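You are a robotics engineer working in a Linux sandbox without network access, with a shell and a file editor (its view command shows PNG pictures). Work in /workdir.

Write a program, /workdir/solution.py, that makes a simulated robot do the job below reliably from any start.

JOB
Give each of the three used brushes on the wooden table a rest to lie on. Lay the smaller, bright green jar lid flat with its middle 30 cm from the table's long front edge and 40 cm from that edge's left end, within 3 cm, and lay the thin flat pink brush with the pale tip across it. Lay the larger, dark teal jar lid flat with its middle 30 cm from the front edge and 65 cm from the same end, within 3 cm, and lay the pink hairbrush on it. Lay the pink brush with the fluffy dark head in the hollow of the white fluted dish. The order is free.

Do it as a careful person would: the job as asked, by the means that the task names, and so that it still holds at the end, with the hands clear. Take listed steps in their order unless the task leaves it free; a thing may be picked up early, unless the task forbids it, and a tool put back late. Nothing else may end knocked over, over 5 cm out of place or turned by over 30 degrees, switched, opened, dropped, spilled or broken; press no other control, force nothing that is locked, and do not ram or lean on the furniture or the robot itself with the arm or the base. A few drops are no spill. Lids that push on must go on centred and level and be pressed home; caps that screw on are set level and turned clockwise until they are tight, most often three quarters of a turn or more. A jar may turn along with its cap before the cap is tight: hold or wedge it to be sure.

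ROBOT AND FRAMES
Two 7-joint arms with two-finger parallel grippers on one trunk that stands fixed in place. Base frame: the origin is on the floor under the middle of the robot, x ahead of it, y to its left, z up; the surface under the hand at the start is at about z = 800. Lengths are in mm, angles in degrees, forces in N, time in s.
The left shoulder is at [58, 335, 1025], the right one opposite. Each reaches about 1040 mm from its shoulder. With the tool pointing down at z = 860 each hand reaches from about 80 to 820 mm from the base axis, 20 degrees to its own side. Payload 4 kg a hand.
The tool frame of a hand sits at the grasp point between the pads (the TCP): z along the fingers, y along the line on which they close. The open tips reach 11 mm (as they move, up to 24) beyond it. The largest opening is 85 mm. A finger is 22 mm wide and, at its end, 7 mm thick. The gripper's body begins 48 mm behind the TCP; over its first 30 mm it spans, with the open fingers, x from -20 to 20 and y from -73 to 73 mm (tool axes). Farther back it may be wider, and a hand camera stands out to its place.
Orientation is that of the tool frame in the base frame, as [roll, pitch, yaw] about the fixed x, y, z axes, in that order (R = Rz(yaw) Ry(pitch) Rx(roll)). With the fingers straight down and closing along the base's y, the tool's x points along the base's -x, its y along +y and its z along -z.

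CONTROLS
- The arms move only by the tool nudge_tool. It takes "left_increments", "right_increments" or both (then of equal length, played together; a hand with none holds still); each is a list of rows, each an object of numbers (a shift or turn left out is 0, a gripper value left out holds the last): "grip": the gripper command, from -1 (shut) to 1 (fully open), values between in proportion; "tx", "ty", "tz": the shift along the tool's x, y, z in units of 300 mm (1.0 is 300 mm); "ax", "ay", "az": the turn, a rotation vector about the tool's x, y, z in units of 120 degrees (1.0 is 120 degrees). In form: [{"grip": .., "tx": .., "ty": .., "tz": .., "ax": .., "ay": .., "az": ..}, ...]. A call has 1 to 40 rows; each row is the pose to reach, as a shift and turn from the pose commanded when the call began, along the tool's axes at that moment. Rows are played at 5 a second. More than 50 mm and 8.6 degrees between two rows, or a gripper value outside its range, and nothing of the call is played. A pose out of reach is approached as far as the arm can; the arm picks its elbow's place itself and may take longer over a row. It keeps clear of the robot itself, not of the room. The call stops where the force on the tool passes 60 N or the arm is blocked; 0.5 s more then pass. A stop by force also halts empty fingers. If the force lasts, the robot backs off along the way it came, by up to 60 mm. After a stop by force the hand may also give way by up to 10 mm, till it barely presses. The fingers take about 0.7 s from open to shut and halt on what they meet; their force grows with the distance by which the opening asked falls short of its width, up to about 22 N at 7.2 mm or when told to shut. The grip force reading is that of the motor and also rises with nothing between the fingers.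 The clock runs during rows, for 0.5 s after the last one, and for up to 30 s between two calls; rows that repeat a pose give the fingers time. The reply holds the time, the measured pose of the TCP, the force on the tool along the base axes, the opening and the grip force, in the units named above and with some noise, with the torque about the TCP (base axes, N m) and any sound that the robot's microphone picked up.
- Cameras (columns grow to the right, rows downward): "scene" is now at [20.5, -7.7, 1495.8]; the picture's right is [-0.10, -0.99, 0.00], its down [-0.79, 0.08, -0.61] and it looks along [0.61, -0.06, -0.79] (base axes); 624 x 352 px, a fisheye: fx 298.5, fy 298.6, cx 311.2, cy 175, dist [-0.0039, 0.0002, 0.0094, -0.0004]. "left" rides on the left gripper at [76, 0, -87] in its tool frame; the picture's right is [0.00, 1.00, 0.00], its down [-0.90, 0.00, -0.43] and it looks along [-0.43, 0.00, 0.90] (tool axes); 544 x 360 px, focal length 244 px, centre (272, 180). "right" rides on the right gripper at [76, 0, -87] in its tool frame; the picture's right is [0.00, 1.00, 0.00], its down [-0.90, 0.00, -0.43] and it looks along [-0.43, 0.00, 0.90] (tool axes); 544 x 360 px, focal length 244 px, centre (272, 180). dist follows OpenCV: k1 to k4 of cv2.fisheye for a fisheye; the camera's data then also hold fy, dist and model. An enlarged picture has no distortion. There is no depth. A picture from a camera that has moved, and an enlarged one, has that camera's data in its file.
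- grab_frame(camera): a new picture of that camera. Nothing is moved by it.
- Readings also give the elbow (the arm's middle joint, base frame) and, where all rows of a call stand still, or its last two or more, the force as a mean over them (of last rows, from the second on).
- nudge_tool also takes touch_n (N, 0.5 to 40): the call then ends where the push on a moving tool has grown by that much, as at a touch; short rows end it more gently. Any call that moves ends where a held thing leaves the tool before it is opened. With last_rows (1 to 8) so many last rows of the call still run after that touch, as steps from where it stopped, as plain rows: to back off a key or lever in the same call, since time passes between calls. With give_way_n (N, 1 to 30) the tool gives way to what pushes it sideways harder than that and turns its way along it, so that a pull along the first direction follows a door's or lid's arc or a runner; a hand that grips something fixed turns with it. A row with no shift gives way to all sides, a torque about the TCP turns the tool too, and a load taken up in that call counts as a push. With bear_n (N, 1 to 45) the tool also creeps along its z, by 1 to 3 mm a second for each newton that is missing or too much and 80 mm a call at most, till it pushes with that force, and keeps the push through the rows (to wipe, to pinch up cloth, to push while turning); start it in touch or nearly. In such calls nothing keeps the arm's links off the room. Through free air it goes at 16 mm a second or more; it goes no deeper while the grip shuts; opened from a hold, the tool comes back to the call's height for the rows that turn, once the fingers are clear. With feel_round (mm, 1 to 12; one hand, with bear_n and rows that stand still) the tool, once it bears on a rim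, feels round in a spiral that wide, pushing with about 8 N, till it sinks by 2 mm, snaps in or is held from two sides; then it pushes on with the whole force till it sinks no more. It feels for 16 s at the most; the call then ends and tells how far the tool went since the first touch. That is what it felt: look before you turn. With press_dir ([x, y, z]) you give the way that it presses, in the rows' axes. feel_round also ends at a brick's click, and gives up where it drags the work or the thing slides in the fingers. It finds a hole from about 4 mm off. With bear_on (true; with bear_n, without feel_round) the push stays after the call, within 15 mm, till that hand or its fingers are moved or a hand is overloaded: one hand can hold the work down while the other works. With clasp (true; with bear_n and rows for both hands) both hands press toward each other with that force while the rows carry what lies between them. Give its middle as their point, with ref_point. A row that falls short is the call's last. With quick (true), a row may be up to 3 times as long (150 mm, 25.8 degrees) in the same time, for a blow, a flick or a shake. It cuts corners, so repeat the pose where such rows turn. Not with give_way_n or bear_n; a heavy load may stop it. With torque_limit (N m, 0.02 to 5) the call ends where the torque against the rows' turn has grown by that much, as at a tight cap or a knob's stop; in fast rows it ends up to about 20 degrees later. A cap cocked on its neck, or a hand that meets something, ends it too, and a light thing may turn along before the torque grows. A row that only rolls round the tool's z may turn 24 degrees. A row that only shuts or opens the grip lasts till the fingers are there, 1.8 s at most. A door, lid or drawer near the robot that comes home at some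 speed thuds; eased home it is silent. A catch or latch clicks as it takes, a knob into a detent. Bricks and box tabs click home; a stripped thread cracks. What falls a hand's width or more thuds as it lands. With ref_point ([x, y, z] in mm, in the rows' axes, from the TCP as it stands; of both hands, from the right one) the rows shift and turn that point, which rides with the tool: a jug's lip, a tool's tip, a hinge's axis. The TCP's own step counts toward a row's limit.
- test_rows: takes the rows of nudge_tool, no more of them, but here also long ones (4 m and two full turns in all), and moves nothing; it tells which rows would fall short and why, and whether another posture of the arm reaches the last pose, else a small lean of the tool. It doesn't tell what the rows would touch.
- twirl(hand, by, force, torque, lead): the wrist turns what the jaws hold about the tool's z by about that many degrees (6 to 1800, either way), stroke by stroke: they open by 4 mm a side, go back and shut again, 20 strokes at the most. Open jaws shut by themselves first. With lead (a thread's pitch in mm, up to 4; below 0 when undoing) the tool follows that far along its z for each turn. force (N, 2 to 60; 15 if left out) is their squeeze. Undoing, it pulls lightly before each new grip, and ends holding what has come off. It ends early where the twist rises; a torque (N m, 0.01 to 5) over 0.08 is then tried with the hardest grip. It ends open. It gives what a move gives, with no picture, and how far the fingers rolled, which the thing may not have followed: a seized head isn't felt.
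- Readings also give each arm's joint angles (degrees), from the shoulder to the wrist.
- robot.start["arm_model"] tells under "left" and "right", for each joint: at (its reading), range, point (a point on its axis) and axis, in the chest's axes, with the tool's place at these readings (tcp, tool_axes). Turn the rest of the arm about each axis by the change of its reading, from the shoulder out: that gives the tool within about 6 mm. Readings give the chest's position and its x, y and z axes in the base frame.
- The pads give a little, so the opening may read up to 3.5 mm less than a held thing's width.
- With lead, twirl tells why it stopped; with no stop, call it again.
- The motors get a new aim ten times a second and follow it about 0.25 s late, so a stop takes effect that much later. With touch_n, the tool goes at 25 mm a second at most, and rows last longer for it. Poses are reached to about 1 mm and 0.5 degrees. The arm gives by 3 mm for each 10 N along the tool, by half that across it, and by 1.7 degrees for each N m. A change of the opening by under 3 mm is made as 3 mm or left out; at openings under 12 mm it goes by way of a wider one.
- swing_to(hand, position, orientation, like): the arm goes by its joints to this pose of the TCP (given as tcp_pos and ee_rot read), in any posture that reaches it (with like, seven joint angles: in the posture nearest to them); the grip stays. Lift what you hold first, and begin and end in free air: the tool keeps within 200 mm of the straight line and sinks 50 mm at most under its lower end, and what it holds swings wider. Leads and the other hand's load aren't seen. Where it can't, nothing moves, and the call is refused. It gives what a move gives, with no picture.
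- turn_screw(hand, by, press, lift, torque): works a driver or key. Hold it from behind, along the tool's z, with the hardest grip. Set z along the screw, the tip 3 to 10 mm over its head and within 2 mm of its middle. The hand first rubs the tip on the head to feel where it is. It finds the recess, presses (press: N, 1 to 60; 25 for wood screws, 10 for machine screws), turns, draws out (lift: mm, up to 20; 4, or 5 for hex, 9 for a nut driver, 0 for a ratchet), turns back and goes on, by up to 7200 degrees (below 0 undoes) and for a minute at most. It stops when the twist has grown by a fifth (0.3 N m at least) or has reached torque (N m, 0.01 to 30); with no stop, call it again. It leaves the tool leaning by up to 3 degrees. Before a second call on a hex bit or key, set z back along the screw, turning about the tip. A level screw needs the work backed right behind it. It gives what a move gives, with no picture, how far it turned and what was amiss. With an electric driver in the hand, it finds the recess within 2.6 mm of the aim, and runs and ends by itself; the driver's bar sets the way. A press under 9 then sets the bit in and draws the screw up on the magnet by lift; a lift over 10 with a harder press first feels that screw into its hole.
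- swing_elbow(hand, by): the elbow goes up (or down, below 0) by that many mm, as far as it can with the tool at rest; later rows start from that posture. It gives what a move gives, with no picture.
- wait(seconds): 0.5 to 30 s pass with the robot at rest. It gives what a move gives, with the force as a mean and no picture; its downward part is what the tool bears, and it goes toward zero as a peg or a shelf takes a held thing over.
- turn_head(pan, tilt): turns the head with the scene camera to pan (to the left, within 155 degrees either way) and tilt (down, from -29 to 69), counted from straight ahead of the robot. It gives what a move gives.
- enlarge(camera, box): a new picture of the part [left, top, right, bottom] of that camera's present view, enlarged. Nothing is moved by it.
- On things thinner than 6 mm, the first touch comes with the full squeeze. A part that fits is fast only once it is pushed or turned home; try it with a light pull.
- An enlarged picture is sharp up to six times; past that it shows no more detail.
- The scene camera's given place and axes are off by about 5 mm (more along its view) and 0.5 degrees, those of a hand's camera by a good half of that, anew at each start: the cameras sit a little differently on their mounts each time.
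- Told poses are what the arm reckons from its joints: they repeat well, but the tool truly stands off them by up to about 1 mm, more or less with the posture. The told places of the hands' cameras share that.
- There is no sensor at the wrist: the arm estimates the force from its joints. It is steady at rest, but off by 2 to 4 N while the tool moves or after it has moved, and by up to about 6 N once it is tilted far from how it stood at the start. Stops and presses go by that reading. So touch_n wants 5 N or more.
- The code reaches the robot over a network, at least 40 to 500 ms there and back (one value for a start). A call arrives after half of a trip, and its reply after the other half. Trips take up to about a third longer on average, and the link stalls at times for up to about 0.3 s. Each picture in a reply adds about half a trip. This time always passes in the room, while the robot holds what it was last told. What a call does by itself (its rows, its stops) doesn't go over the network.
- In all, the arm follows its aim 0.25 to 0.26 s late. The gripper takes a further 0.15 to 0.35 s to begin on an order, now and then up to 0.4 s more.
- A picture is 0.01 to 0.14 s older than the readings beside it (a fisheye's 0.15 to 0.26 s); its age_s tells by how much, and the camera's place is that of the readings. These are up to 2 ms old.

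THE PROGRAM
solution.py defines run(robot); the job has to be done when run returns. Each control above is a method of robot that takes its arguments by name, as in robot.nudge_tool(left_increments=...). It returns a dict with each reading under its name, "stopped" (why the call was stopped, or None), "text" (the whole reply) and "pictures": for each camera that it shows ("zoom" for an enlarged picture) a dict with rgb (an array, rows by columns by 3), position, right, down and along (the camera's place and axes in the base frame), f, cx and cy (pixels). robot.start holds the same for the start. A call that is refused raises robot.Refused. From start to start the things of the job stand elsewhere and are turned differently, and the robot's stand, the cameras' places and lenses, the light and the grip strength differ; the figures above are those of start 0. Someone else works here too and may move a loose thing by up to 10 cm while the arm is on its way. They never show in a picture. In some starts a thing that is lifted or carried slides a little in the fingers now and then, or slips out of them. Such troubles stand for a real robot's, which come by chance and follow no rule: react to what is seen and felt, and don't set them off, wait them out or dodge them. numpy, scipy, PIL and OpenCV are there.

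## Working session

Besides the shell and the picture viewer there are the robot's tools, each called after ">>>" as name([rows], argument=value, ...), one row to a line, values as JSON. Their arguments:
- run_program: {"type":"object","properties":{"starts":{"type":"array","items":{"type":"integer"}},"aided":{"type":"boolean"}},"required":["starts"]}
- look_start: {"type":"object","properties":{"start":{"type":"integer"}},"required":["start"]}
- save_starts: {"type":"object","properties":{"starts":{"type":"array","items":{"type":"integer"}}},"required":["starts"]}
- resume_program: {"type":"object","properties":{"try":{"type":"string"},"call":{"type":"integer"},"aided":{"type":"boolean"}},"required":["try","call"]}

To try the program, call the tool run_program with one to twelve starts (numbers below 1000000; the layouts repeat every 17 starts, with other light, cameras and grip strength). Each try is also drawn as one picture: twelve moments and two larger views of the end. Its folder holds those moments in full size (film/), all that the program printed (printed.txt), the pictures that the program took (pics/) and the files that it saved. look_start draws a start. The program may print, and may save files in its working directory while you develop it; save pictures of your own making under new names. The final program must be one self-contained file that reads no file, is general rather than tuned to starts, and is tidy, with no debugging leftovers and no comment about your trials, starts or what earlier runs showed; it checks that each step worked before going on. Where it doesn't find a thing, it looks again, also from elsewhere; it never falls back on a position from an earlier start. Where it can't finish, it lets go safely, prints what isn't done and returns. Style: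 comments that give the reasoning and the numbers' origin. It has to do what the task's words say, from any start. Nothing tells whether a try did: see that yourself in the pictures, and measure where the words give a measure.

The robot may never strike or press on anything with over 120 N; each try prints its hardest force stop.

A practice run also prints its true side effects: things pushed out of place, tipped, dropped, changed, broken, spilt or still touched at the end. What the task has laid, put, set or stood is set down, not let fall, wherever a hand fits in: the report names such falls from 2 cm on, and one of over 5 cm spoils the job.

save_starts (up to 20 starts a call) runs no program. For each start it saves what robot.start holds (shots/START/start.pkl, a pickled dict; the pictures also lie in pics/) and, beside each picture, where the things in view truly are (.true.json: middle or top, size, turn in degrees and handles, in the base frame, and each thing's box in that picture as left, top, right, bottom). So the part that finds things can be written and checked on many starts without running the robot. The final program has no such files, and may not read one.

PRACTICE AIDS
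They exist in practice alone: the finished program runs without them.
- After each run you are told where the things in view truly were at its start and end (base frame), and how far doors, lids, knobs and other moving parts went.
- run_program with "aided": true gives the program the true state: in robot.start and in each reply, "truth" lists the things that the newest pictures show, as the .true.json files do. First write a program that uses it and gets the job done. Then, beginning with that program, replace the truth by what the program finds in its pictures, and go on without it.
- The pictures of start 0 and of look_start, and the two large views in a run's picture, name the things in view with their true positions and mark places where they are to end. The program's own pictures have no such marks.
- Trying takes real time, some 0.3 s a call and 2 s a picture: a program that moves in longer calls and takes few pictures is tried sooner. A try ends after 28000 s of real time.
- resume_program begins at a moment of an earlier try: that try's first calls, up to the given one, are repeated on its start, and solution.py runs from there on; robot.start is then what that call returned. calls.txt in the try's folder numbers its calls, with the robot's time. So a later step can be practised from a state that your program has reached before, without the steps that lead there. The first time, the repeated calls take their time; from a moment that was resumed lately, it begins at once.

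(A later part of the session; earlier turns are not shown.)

View /workdir/runs/016_start141/film.png

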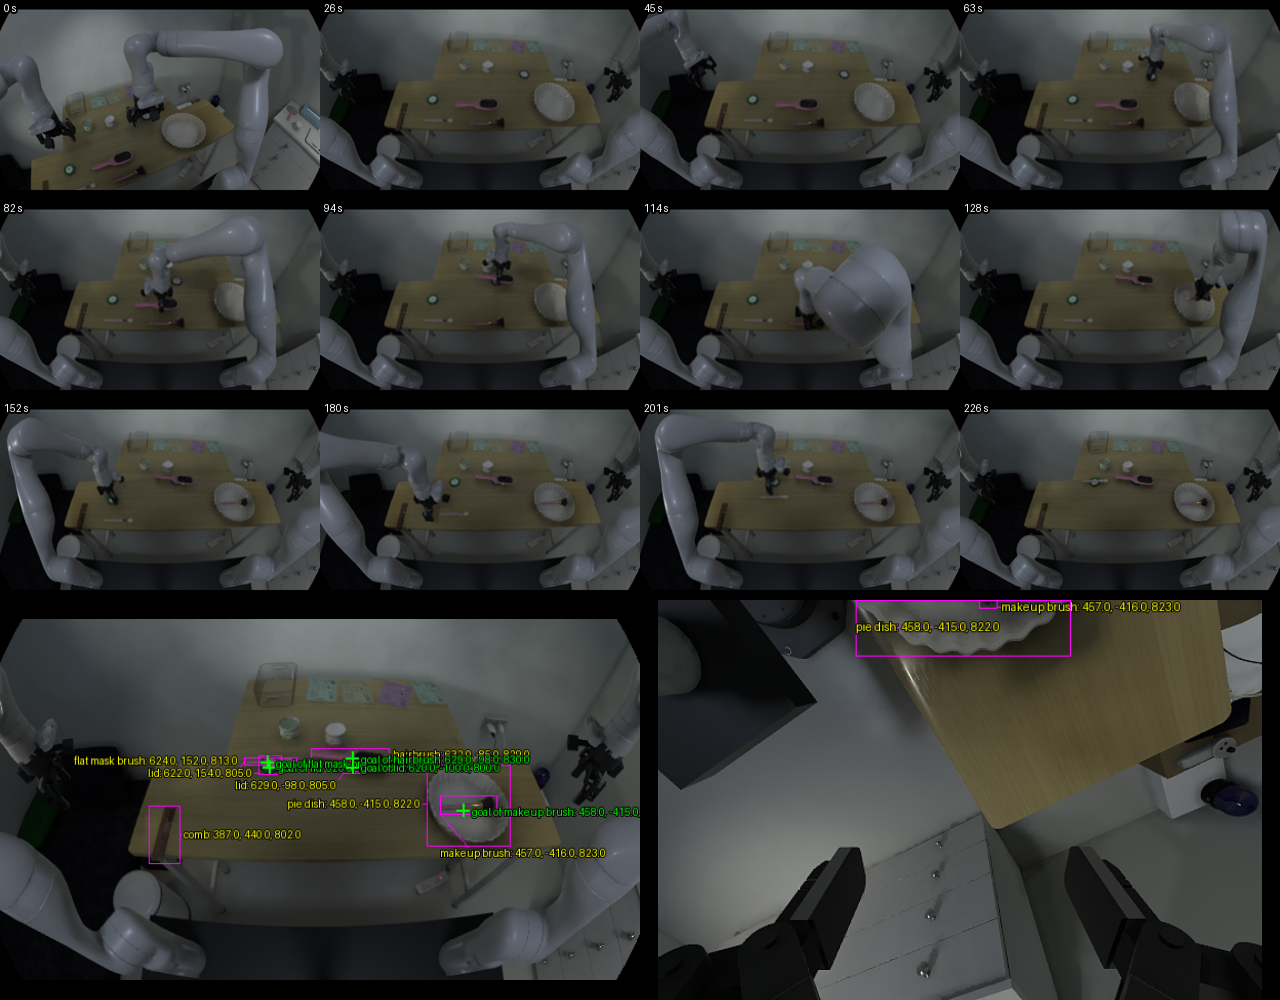

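View /workdir/runs/016_start135/film.png

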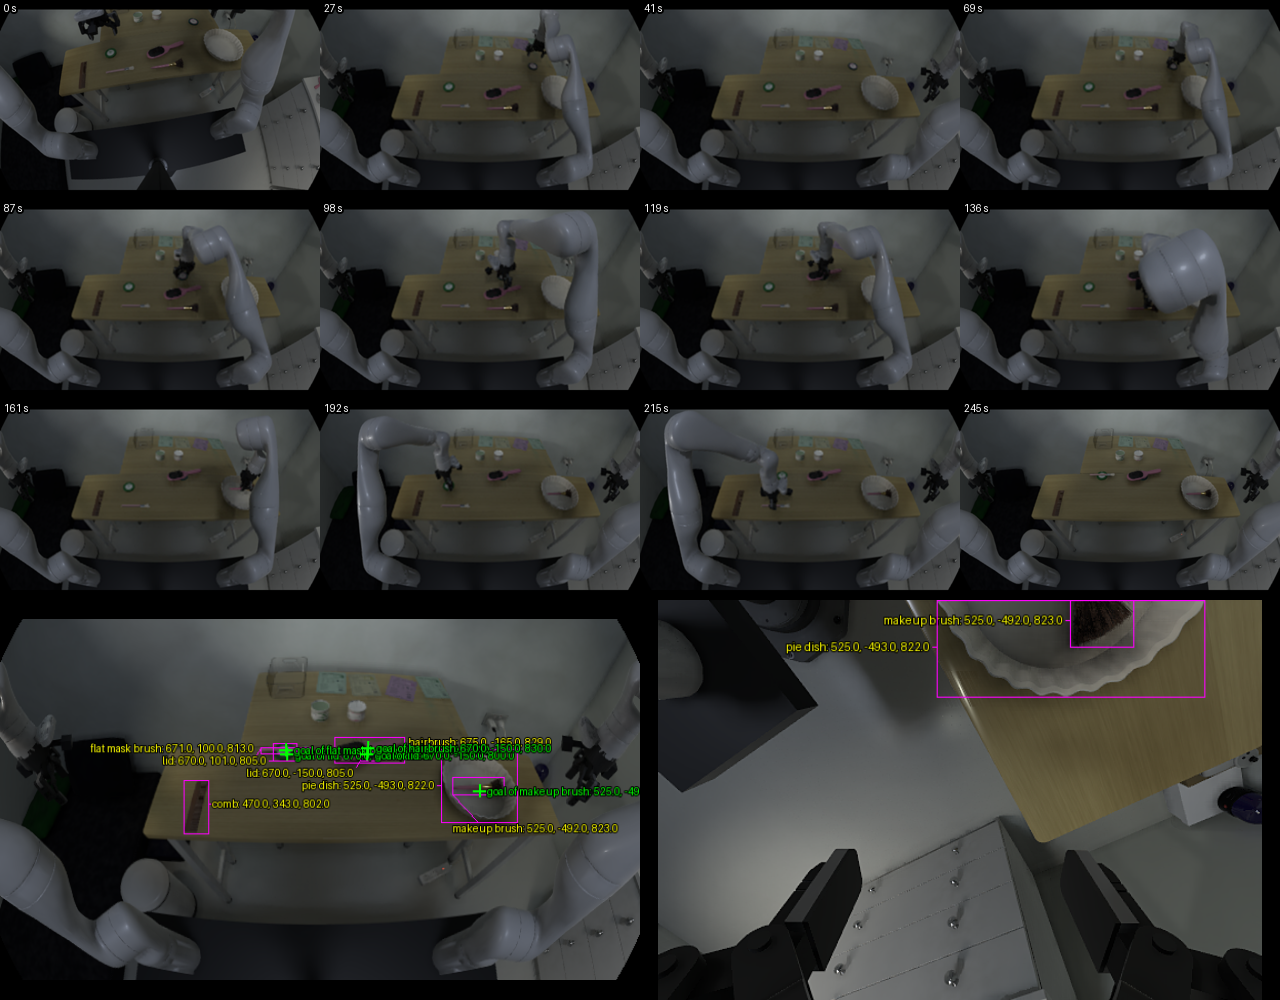

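>>> run_program(starts=[142,143,144,145,146,2047,5313,18760,40991,77002,250318,903417])

```text
start 142: the program ran to its end; ended at 308 s after 165 calls; force stops 0; side effects: none; picture: runs/017_start142/film.png
truly, at the start (base frame, mm): lid middle [480.0, 255.0, 805.0], turned -90.0 degrees; wooden table top [785.0, -150.0, 800.0], turned -90.0 degrees; flat mask brush middle [340.0, 203.0, 804.0], turned -153.0 degrees; lid middle [670.0, -295.0, 805.0], turned -90.0 degrees; hairbrush middle [441.0, 5.0, 820.0], turned -90.0 degrees; makeup brush middle [311.0, -35.0, 816.0], turned -85.0 degrees; dish top [388.0, -403.0, 807.0], turned 84.0 degrees; pie dish middle [388.0, -403.0, 822.0], turned 84.0 degrees; comb middle [370.0, 425.0, 802.0], turned 0.0 degrees; clay mask jar middle [740.0, 85.0, 825.0], turned -90.0 degrees; face cream jar middle [711.0, -51.0, 825.0], turned 101.0 degrees
truly, at the end (base frame, mm): lid middle [573.0, 101.0, 805.0], turned -90.0 degrees; wooden table top [785.0, -150.0, 800.0], turned -90.0 degrees; flat mask brush middle [576.0, 103.0, 813.0], turned -152.0 degrees; lid middle [573.0, -148.0, 805.0], turned -90.0 degrees; hairbrush middle [574.0, -134.0, 829.0], turned -88.0 degrees; makeup brush middle [390.0, -407.0, 823.0], turned -84.0 degrees; dish top [388.0, -403.0, 807.0], turned 84.0 degrees; comb middle [370.0, 425.0, 802.0], turned 0.0 degrees; pie dish middle [388.0, -403.0, 822.0], turned 84.0 degrees
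Lost the hold on the hairbrush (the grip changed); taking it up anew.
Lost the hold on the flat brush (stopped in row 4 (left hand): the held thing left the tool; the commanded pose is now the measured one); taking it up anew.
Lost the hold on the flat brush (the grip changed); taking it up anew.
Done: both lids are on their spots and each brush is on its rest.

start 143: the program ran to its end; ended at 221 s after 129 calls; force stops 0; side effects: none; picture: runs/017_start143/film.png
truly, at the start (base frame, mm): lid middle [530.0, 212.0, 805.0], turned -90.0 degrees; wooden table top [835.0, -50.0, 800.0], turned -90.0 degrees; flat mask brush middle [398.0, 178.0, 804.0], turned 58.0 degrees; lid middle [720.0, -338.0, 805.0], turned -90.0 degrees; hairbrush middle [491.0, -38.0, 820.0], turned -90.0 degrees; makeup brush middle [380.0, -88.0, 816.0], turned -90.0 degrees; dish top [471.0, -526.0, 807.0], turned -156.0 degrees; comb middle [420.0, 382.0, 802.0], turned 0.0 degrees; pie dish middle [471.0, -526.0, 822.0], turned -156.0 degrees; clay mask jar middle [805.0, 42.0, 825.0], turned 32.0 degrees
truly, at the end (base frame, mm): lid middle [618.0, 204.0, 805.0], turned -91.0 degrees; wooden table top [835.0, -50.0, 800.0], turned -90.0 degrees; flat mask brush middle [616.0, 200.0, 813.0], turned 58.0 degrees; lid middle [620.0, -47.0, 805.0], turned -89.0 degrees; hairbrush middle [620.0, -32.0, 829.0], turned -88.0 degrees; makeup brush middle [471.0, -527.0, 823.0], turned -90.0 degrees; dish top [471.0, -526.0, 807.0], turned -156.0 degrees; pie dish middle [471.0, -526.0, 822.0], turned -156.0 degrees; comb middle [420.0, 382.0, 802.0], turned 0.0 degrees
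Done: both lids are on their spots and each brush is on its rest.

start 144: the program ran to its end; ended at 230 s after 126 calls; force stops 0; side effects: none; picture: runs/017_start144/film.png
truly, at the start (base frame, mm): lid middle [530.0, 146.0, 805.0], turned -90.0 degrees; wooden table top [835.0, -150.0, 800.0], turned -90.0 degrees; flat mask brush middle [403.0, 121.0, 804.0], turned 93.0 degrees; lid middle [720.0, -404.0, 805.0], turned -90.0 degrees; hairbrush middle [487.0, -120.0, 820.0], turned -112.0 degrees; makeup brush middle [380.0, -154.0, 816.0], turned -90.0 degrees; dish top [466.0, -579.0, 807.0], turned 62.0 degrees; clay mask jar middle [790.0, -24.0, 825.0], turned -90.0 degrees; pie dish middle [466.0, -579.0, 822.0], turned 62.0 degrees; comb middle [420.0, 316.0, 802.0], turned 0.0 degrees; face cream jar middle [800.0, -184.0, 825.0], turned -90.0 degrees
truly, at the end (base frame, mm): lid middle [619.0, 100.0, 805.0], turned -90.0 degrees; wooden table top [835.0, -150.0, 800.0], turned -90.0 degrees; flat mask brush middle [618.0, 98.0, 813.0], turned 92.0 degrees; lid middle [620.0, -149.0, 805.0], turned -91.0 degrees; hairbrush middle [625.0, -137.0, 829.0], turned -112.0 degrees; makeup brush middle [466.0, -578.0, 823.0], turned -89.0 degrees; dish top [466.0, -579.0, 807.0], turned 62.0 degrees; pie dish middle [466.0, -579.0, 822.0], turned 62.0 degrees; comb middle [420.0, 316.0, 802.0], turned 0.0 degrees
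Done: both lids are on their spots and each brush is on its rest.

start 145: the program ran to its end; ended at 209 s after 134 calls; force stops 0; side effects: none; picture: runs/017_start145/film.png
truly, at the start (base frame, mm): lid middle [497.0, 270.0, 805.0], turned -90.0 degrees; wooden table top [835.0, -100.0, 800.0], turned -90.0 degrees; flat mask brush middle [356.0, 231.0, 804.0], turned 112.0 degrees; lid middle [687.0, -280.0, 805.0], turned -90.0 degrees; hairbrush middle [458.0, 20.0, 820.0], turned -90.0 degrees; makeup brush middle [347.0, -30.0, 816.0], turned -90.0 degrees; dish top [432.0, -310.0, 807.0], turned 73.0 degrees; pie dish middle [432.0, -310.0, 822.0], turned 73.0 degrees; face cream jar middle [733.0, -77.0, 825.0], turned -108.0 degrees; clay mask jar middle [739.0, 92.0, 825.0], turned -121.0 degrees; comb middle [387.0, 440.0, 802.0], turned 0.0 degrees
truly, at the end (base frame, mm): lid middle [621.0, 151.0, 805.0], turned -90.0 degrees; wooden table top [835.0, -100.0, 800.0], turned -90.0 degrees; flat mask brush middle [622.0, 149.0, 813.0], turned 114.0 degrees; lid middle [621.0, -99.0, 805.0], turned -110.0 degrees; hairbrush middle [628.0, -89.0, 829.0], turned -120.0 degrees; makeup brush middle [431.0, -306.0, 823.0], turned -90.0 degrees; dish top [432.0, -310.0, 807.0], turned 73.0 degrees; comb middle [387.0, 440.0, 802.0], turned 0.0 degrees; pie dish middle [432.0, -310.0, 822.0], turned 73.0 degrees
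Lost the hold on the flat brush (stopped in row 4 (left hand): the held thing left the tool; the commanded pose is now the measured one); taking it up anew.
Done: both lids are on their spots and each brush is on its rest.

start 146: the program ran to its end; ended at 236 s after 127 calls; force stops 0; side effects: none; picture: runs/017_start146/film.png
truly, at the start (base frame, mm): lid middle [530.0, 247.0, 805.0], turned -90.0 degrees; wooden table top [835.0, -100.0, 800.0], turned -90.0 degrees; flat mask brush middle [410.0, 201.0, 804.0], turned 101.0 degrees; lid middle [720.0, -303.0, 805.0], turned -90.0 degrees; hairbrush middle [491.0, -3.0, 820.0], turned -90.0 degrees; makeup brush middle [380.0, -53.0, 816.0], turned -90.0 degrees; dish top [450.0, -476.0, 807.0], turned 150.0 degrees; pie dish middle [450.0, -476.0, 822.0], turned 150.0 degrees; comb middle [420.0, 417.0, 802.0], turned 0.0 degrees; clay mask jar middle [751.0, 80.0, 825.0], turned -39.0 degrees; face cream jar middle [778.0, -90.0, 825.0], turned 87.0 degrees
truly, at the end (base frame, mm): lid middle [621.0, 150.0, 805.0], turned -90.0 degrees; flat mask brush middle [621.0, 147.0, 813.0], turned 100.0 degrees; lid middle [622.0, -100.0, 805.0], turned -110.0 degrees; hairbrush middle [623.0, -87.0, 829.0], turned -89.0 degrees; makeup brush middle [451.0, -476.0, 823.0], turned -90.0 degrees; dish top [450.0, -476.0, 807.0], turned 150.0 degrees; pie dish middle [450.0, -476.0, 822.0], turned 150.0 degrees; comb middle [420.0, 417.0, 802.0], turned 0.0 degrees
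Done: both lids are on their spots and each brush is on its rest.

start 2047: the program ran to its end; ended at 268 s after 129 calls; force stops 0; side effects: none; picture: runs/017_start2047/film.png
truly, at the start (base frame, mm): lid middle [530.0, 212.0, 805.0], turned -90.0 degrees; wooden table top [835.0, -50.0, 800.0], turned -90.0 degrees; flat mask brush middle [398.0, 178.0, 804.0], turned 58.0 degrees; lid middle [720.0, -338.0, 805.0], turned -90.0 degrees; hairbrush middle [491.0, -38.0, 820.0], turned -90.0 degrees; makeup brush middle [380.0, -88.0, 816.0], turned -90.0 degrees; dish top [471.0, -526.0, 807.0], turned -156.0 degrees; pie dish middle [471.0, -526.0, 822.0], turned -156.0 degrees; comb middle [420.0, 382.0, 802.0], turned 0.0 degrees; face cream jar middle [778.0, -89.0, 825.0], turned -140.0 degrees
truly, at the end (base frame, mm): lid middle [618.0, 201.0, 805.0], turned -90.0 degrees; wooden table top [835.0, -50.0, 800.0], turned -90.0 degrees; flat mask brush middle [617.0, 199.0, 813.0], turned 57.0 degrees; lid middle [621.0, -49.0, 805.0], turned -90.0 degrees; hairbrush middle [623.0, -37.0, 829.0], turned -94.0 degrees; makeup brush middle [470.0, -526.0, 823.0], turned -89.0 degrees; dish top [471.0, -526.0, 807.0], turned -156.0 degrees; pie dish middle [471.0, -526.0, 822.0], turned -156.0 degrees; comb middle [420.0, 382.0, 802.0], turned 0.0 degrees
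Done: both lids are on their spots and each brush is on its rest.

start 5313: the program ran to its end; ended at 213 s after 125 calls; force stops 0; side effects: none; picture: runs/017_start5313/film.png
truly, at the start (base frame, mm): lid middle [497.0, 270.0, 805.0], turned -90.0 degrees; wooden table top [835.0, -100.0, 800.0], turned -90.0 degrees; flat mask brush middle [356.0, 231.0, 804.0], turned 112.0 degrees; lid middle [687.0, -280.0, 805.0], turned -90.0 degrees; hairbrush middle [458.0, 20.0, 820.0], turned -90.0 degrees; makeup brush middle [347.0, -30.0, 816.0], turned -90.0 degrees; dish top [432.0, -310.0, 807.0], turned 73.0 degrees; pie dish middle [432.0, -310.0, 822.0], turned 73.0 degrees; comb middle [387.0, 440.0, 802.0], turned 0.0 degrees; clay mask jar middle [739.0, 92.0, 825.0], turned -121.0 degrees; face cream jar middle [733.0, -77.0, 825.0], turned -108.0 degrees
truly, at the end (base frame, mm): lid middle [624.0, 149.0, 805.0], turned -89.0 degrees; wooden table top [835.0, -100.0, 800.0], turned -90.0 degrees; flat mask brush middle [626.0, 148.0, 813.0], turned 112.0 degrees; lid middle [625.0, -101.0, 805.0], turned -100.0 degrees; hairbrush middle [631.0, -88.0, 829.0], turned -110.0 degrees; makeup brush middle [432.0, -305.0, 823.0], turned -90.0 degrees; dish top [432.0, -310.0, 807.0], turned 73.0 degrees; comb middle [387.0, 440.0, 802.0], turned 0.0 degrees; pie dish middle [432.0, -310.0, 822.0], turned 73.0 degrees
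Done: both lids are on their spots and each brush is on its rest.

start 18760: the program ran to its end; ended at 238 s after 128 calls; force stops 0; side effects: none; picture: runs/017_start18760/film.png
truly, at the start (base frame, mm): lid middle [497.0, 270.0, 805.0], turned -90.0 degrees; wooden table top [835.0, -100.0, 800.0], turned -90.0 degrees; flat mask brush middle [356.0, 231.0, 804.0], turned 112.0 degrees; lid middle [687.0, -280.0, 805.0], turned -90.0 degrees; hairbrush middle [458.0, 20.0, 820.0], turned -90.0 degrees; makeup brush middle [347.0, -30.0, 816.0], turned -90.0 degrees; dish top [432.0, -310.0, 807.0], turned 73.0 degrees; pie dish middle [432.0, -310.0, 822.0], turned 73.0 degrees; comb middle [387.0, 440.0, 802.0], turned 0.0 degrees; clay mask jar middle [739.0, 92.0, 825.0], turned -121.0 degrees; face cream jar middle [733.0, -77.0, 825.0], turned -108.0 degrees
truly, at the end (base frame, mm): lid middle [620.0, 152.0, 805.0], turned -89.0 degrees; wooden table top [835.0, -100.0, 800.0], turned -90.0 degrees; flat mask brush middle [621.0, 148.0, 813.0], turned 112.0 degrees; lid middle [621.0, -96.0, 805.0], turned -100.0 degrees; hairbrush middle [628.0, -82.0, 829.0], turned -112.0 degrees; makeup brush middle [432.0, -310.0, 823.0], turned -90.0 degrees; dish top [432.0, -310.0, 807.0], turned 73.0 degrees; comb middle [387.0, 440.0, 802.0], turned 0.0 degrees; pie dish middle [432.0, -310.0, 822.0], turned 73.0 degrees
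Done: both lids are on their spots and each brush is on its rest.

start 40991: the program ran to its end; ended at 202 s after 124 calls; force stops 0; side effects: none; picture: runs/017_start40991/film.png
truly, at the start (base frame, mm): lid middle [530.0, 196.0, 805.0], turned -90.0 degrees; wooden table top [835.0, -100.0, 800.0], turned -90.0 degrees; flat mask brush middle [400.0, 146.0, 804.0], turned -90.0 degrees; lid middle [720.0, -354.0, 805.0], turned -90.0 degrees; hairbrush middle [491.0, -54.0, 820.0], turned -90.0 degrees; makeup brush middle [380.0, -104.0, 816.0], turned -90.0 degrees; dish top [455.0, -416.0, 807.0], turned 64.0 degrees; pie dish middle [455.0, -416.0, 822.0], turned 64.0 degrees; comb middle [420.0, 366.0, 802.0], turned 0.0 degrees; clay mask jar middle [764.0, 12.0, 825.0], turned 77.0 degrees; face cream jar middle [775.0, -138.0, 825.0], turned 112.0 degrees
truly, at the end (base frame, mm): lid middle [622.0, 151.0, 805.0], turned -90.0 degrees; wooden table top [835.0, -100.0, 800.0], turned -90.0 degrees; flat mask brush middle [622.0, 149.0, 813.0], turned -100.0 degrees; lid middle [622.0, -96.0, 805.0], turned -89.0 degrees; hairbrush middle [623.0, -82.0, 829.0], turned -90.0 degrees; makeup brush middle [459.0, -416.0, 823.0], turned -89.0 degrees; dish top [455.0, -416.0, 807.0], turned 64.0 degrees; pie dish middle [455.0, -416.0, 822.0], turned 64.0 degrees; comb middle [420.0, 366.0, 802.0], turned 0.0 degrees
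Done: both lids are on their spots and each brush is on its rest.

start 77002: the program ran to its end; ended at 220 s after 139 calls; force stops 0; side effects: none; picture: runs/017_start77002/film.png
truly, at the start (base frame, mm): lid middle [497.0, 270.0, 805.0], turned -90.0 degrees; wooden table top [835.0, -100.0, 800.0], turned -90.0 degrees; flat mask brush middle [356.0, 231.0, 804.0], turned 112.0 degrees; lid middle [687.0, -280.0, 805.0], turned -90.0 degrees; hairbrush middle [458.0, 20.0, 820.0], turned -90.0 degrees; makeup brush middle [347.0, -30.0, 816.0], turned -90.0 degrees; dish top [432.0, -310.0, 807.0], turned 73.0 degrees; pie dish middle [432.0, -310.0, 822.0], turned 73.0 degrees; clay mask jar middle [739.0, 92.0, 825.0], turned -121.0 degrees; comb middle [387.0, 440.0, 802.0], turned 0.0 degrees; face cream jar middle [733.0, -77.0, 825.0], turned -108.0 degrees
truly, at the end (base frame, mm): lid middle [623.0, 150.0, 805.0], turned -90.0 degrees; wooden table top [835.0, -100.0, 800.0], turned -90.0 degrees; flat mask brush middle [626.0, 145.0, 813.0], turned 113.0 degrees; lid middle [623.0, -101.0, 805.0], turned -110.0 degrees; hairbrush middle [632.0, -89.0, 829.0], turned -119.0 degrees; makeup brush middle [431.0, -312.0, 823.0], turned -90.0 degrees; dish top [432.0, -310.0, 807.0], turned 73.0 degrees; comb middle [387.0, 440.0, 802.0], turned 0.0 degrees; pie dish middle [432.0, -310.0, 822.0], turned 73.0 degrees
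Lost the hold on the hairbrush (stopped in row 4 (right hand): the held thing left the tool; the commanded pose is now the measured one); taking it up anew.
Done: both lids are on their spots and each brush is on its rest.

start 250318: the program ran to its end; ended at 223 s after 139 calls; force stops 0; side effects: none; picture: runs/017_start250318/film.png
truly, at the start (base frame, mm): lid middle [530.0, 247.0, 805.0], turned -90.0 degrees; flat mask brush middle [410.0, 201.0, 804.0], turned 101.0 degrees; lid middle [720.0, -303.0, 805.0], turned -90.0 degrees; hairbrush middle [491.0, -3.0, 820.0], turned -90.0 degrees; makeup brush middle [380.0, -53.0, 816.0], turned -90.0 degrees; dish top [450.0, -476.0, 807.0], turned 150.0 degrees; clay mask jar middle [751.0, 80.0, 825.0], turned -39.0 degrees; comb middle [420.0, 417.0, 802.0], turned 0.0 degrees; pie dish middle [450.0, -476.0, 822.0], turned 150.0 degrees
truly, at the end (base frame, mm): lid middle [623.0, 152.0, 805.0], turned -90.0 degrees; flat mask brush middle [625.0, 149.0, 813.0], turned 100.0 degrees; lid middle [623.0, -99.0, 805.0], turned -83.0 degrees; hairbrush middle [623.0, -86.0, 829.0], turned -90.0 degrees; makeup brush middle [449.0, -479.0, 823.0], turned -90.0 degrees; dish top [450.0, -476.0, 807.0], turned 150.0 degrees; pie dish middle [450.0, -476.0, 822.0], turned 150.0 degrees; comb middle [420.0, 417.0, 802.0], turned 0.0 degrees
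Lost the hold on the flat brush (stopped in row 2 (left hand): the held thing left the tool; the commanded pose is now the measured one); taking it up anew.
Done: both lids are on their spots and each brush is on its rest.

start 903417: the program ran to its end; ended at 240 s after 124 calls; force stops 0; side effects: none; picture: runs/017_start903417/film.png
truly, at the start (base frame, mm): lid middle [530.0, 180.0, 805.0], turned -90.0 degrees; flat mask brush middle [400.0, 130.0, 804.0], turned -90.0 degrees; lid middle [720.0, -370.0, 805.0], turned -90.0 degrees; hairbrush middle [491.0, -70.0, 820.0], turned -90.0 degrees; makeup brush middle [395.0, -104.0, 816.0], turned -85.0 degrees; dish top [455.0, -448.0, 807.0], turned 80.0 degrees; pie dish middle [455.0, -448.0, 822.0], turned 80.0 degrees; comb middle [420.0, 350.0, 802.0], turned 0.0 degrees; clay mask jar middle [769.0, 15.0, 825.0], turned 95.0 degrees
truly, at the end (base frame, mm): lid middle [627.0, 152.0, 805.0], turned -90.0 degrees; flat mask brush middle [627.0, 151.0, 813.0], turned -90.0 degrees; lid middle [630.0, -97.0, 805.0], turned -90.0 degrees; hairbrush middle [630.0, -83.0, 829.0], turned -90.0 degrees; makeup brush middle [455.0, -451.0, 823.0], turned -85.0 degrees; dish top [455.0, -448.0, 807.0], turned 80.0 degrees; pie dish middle [455.0, -448.0, 822.0], turned 80.0 degrees; comb middle [420.0, 350.0, 802.0], turned 0.0 degrees
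Done: both lids are on their spots and each brush is on its rest.
```

```bash
cd /workdir && md5sum solution.py && cmp solution.py dev/main.py && echo same; grep -c "Lost the hold" runs/01[67]_start*/printed.txt | grep -v ":0"; grep -c "not between" runs/01[67]_start*/printed.txt | grep -v ":0"; ls runs/017_start142; grep -n -B2 -A1 "wait" runs/017_start142/calls.txt | cut -c1-200 | head -20
```

```text
31b73f8b531fd4e8140de89cc8d76fb4  solution.py
same
runs/016_start141/printed.txt:1
runs/017_start142/printed.txt:3
runs/017_start145/printed.txt:1
runs/017_start250318/printed.txt:1
runs/017_start77002/printed.txt:1
runs/016_start133/printed.txt:1
runs/016_start138/printed.txt:1
runs/016_start141/printed.txt:1
calls.txt
film
film.png
pics
printed.txt
solution.py
43-43 100.8 s nudge_tool
44-44 102.1 s nudge_tool
45:45 103.4 s wait
46-46 104.8 s nudge_tool
--
137-137 263.9 s nudge_tool
138-138 265.1 s nudge_tool
139:139 266.5 s wait
140-140 268.3 s nudge_tool
```

View /workdir/runs/017_start142/film.png

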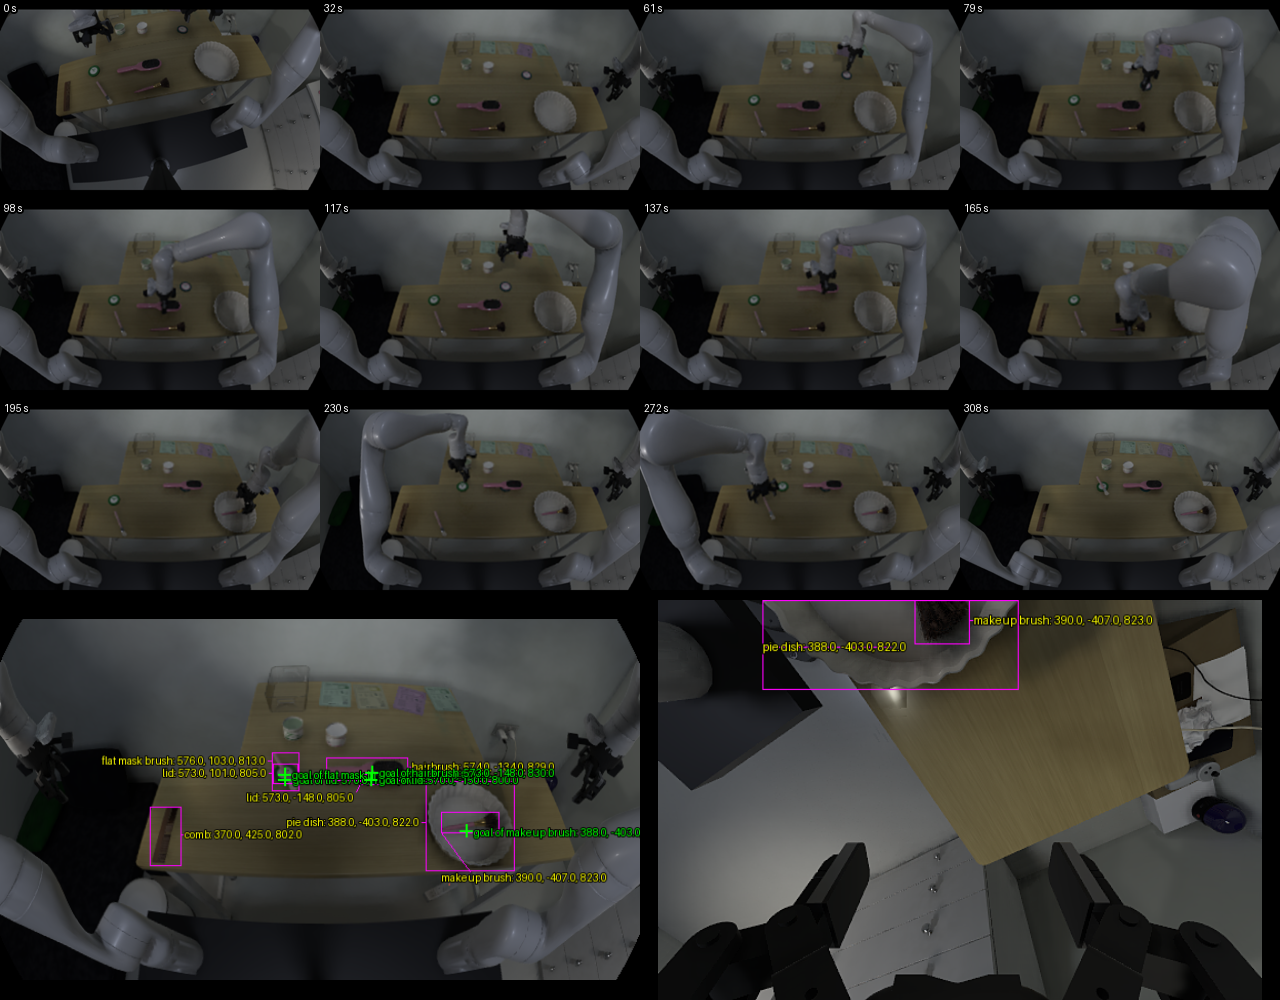

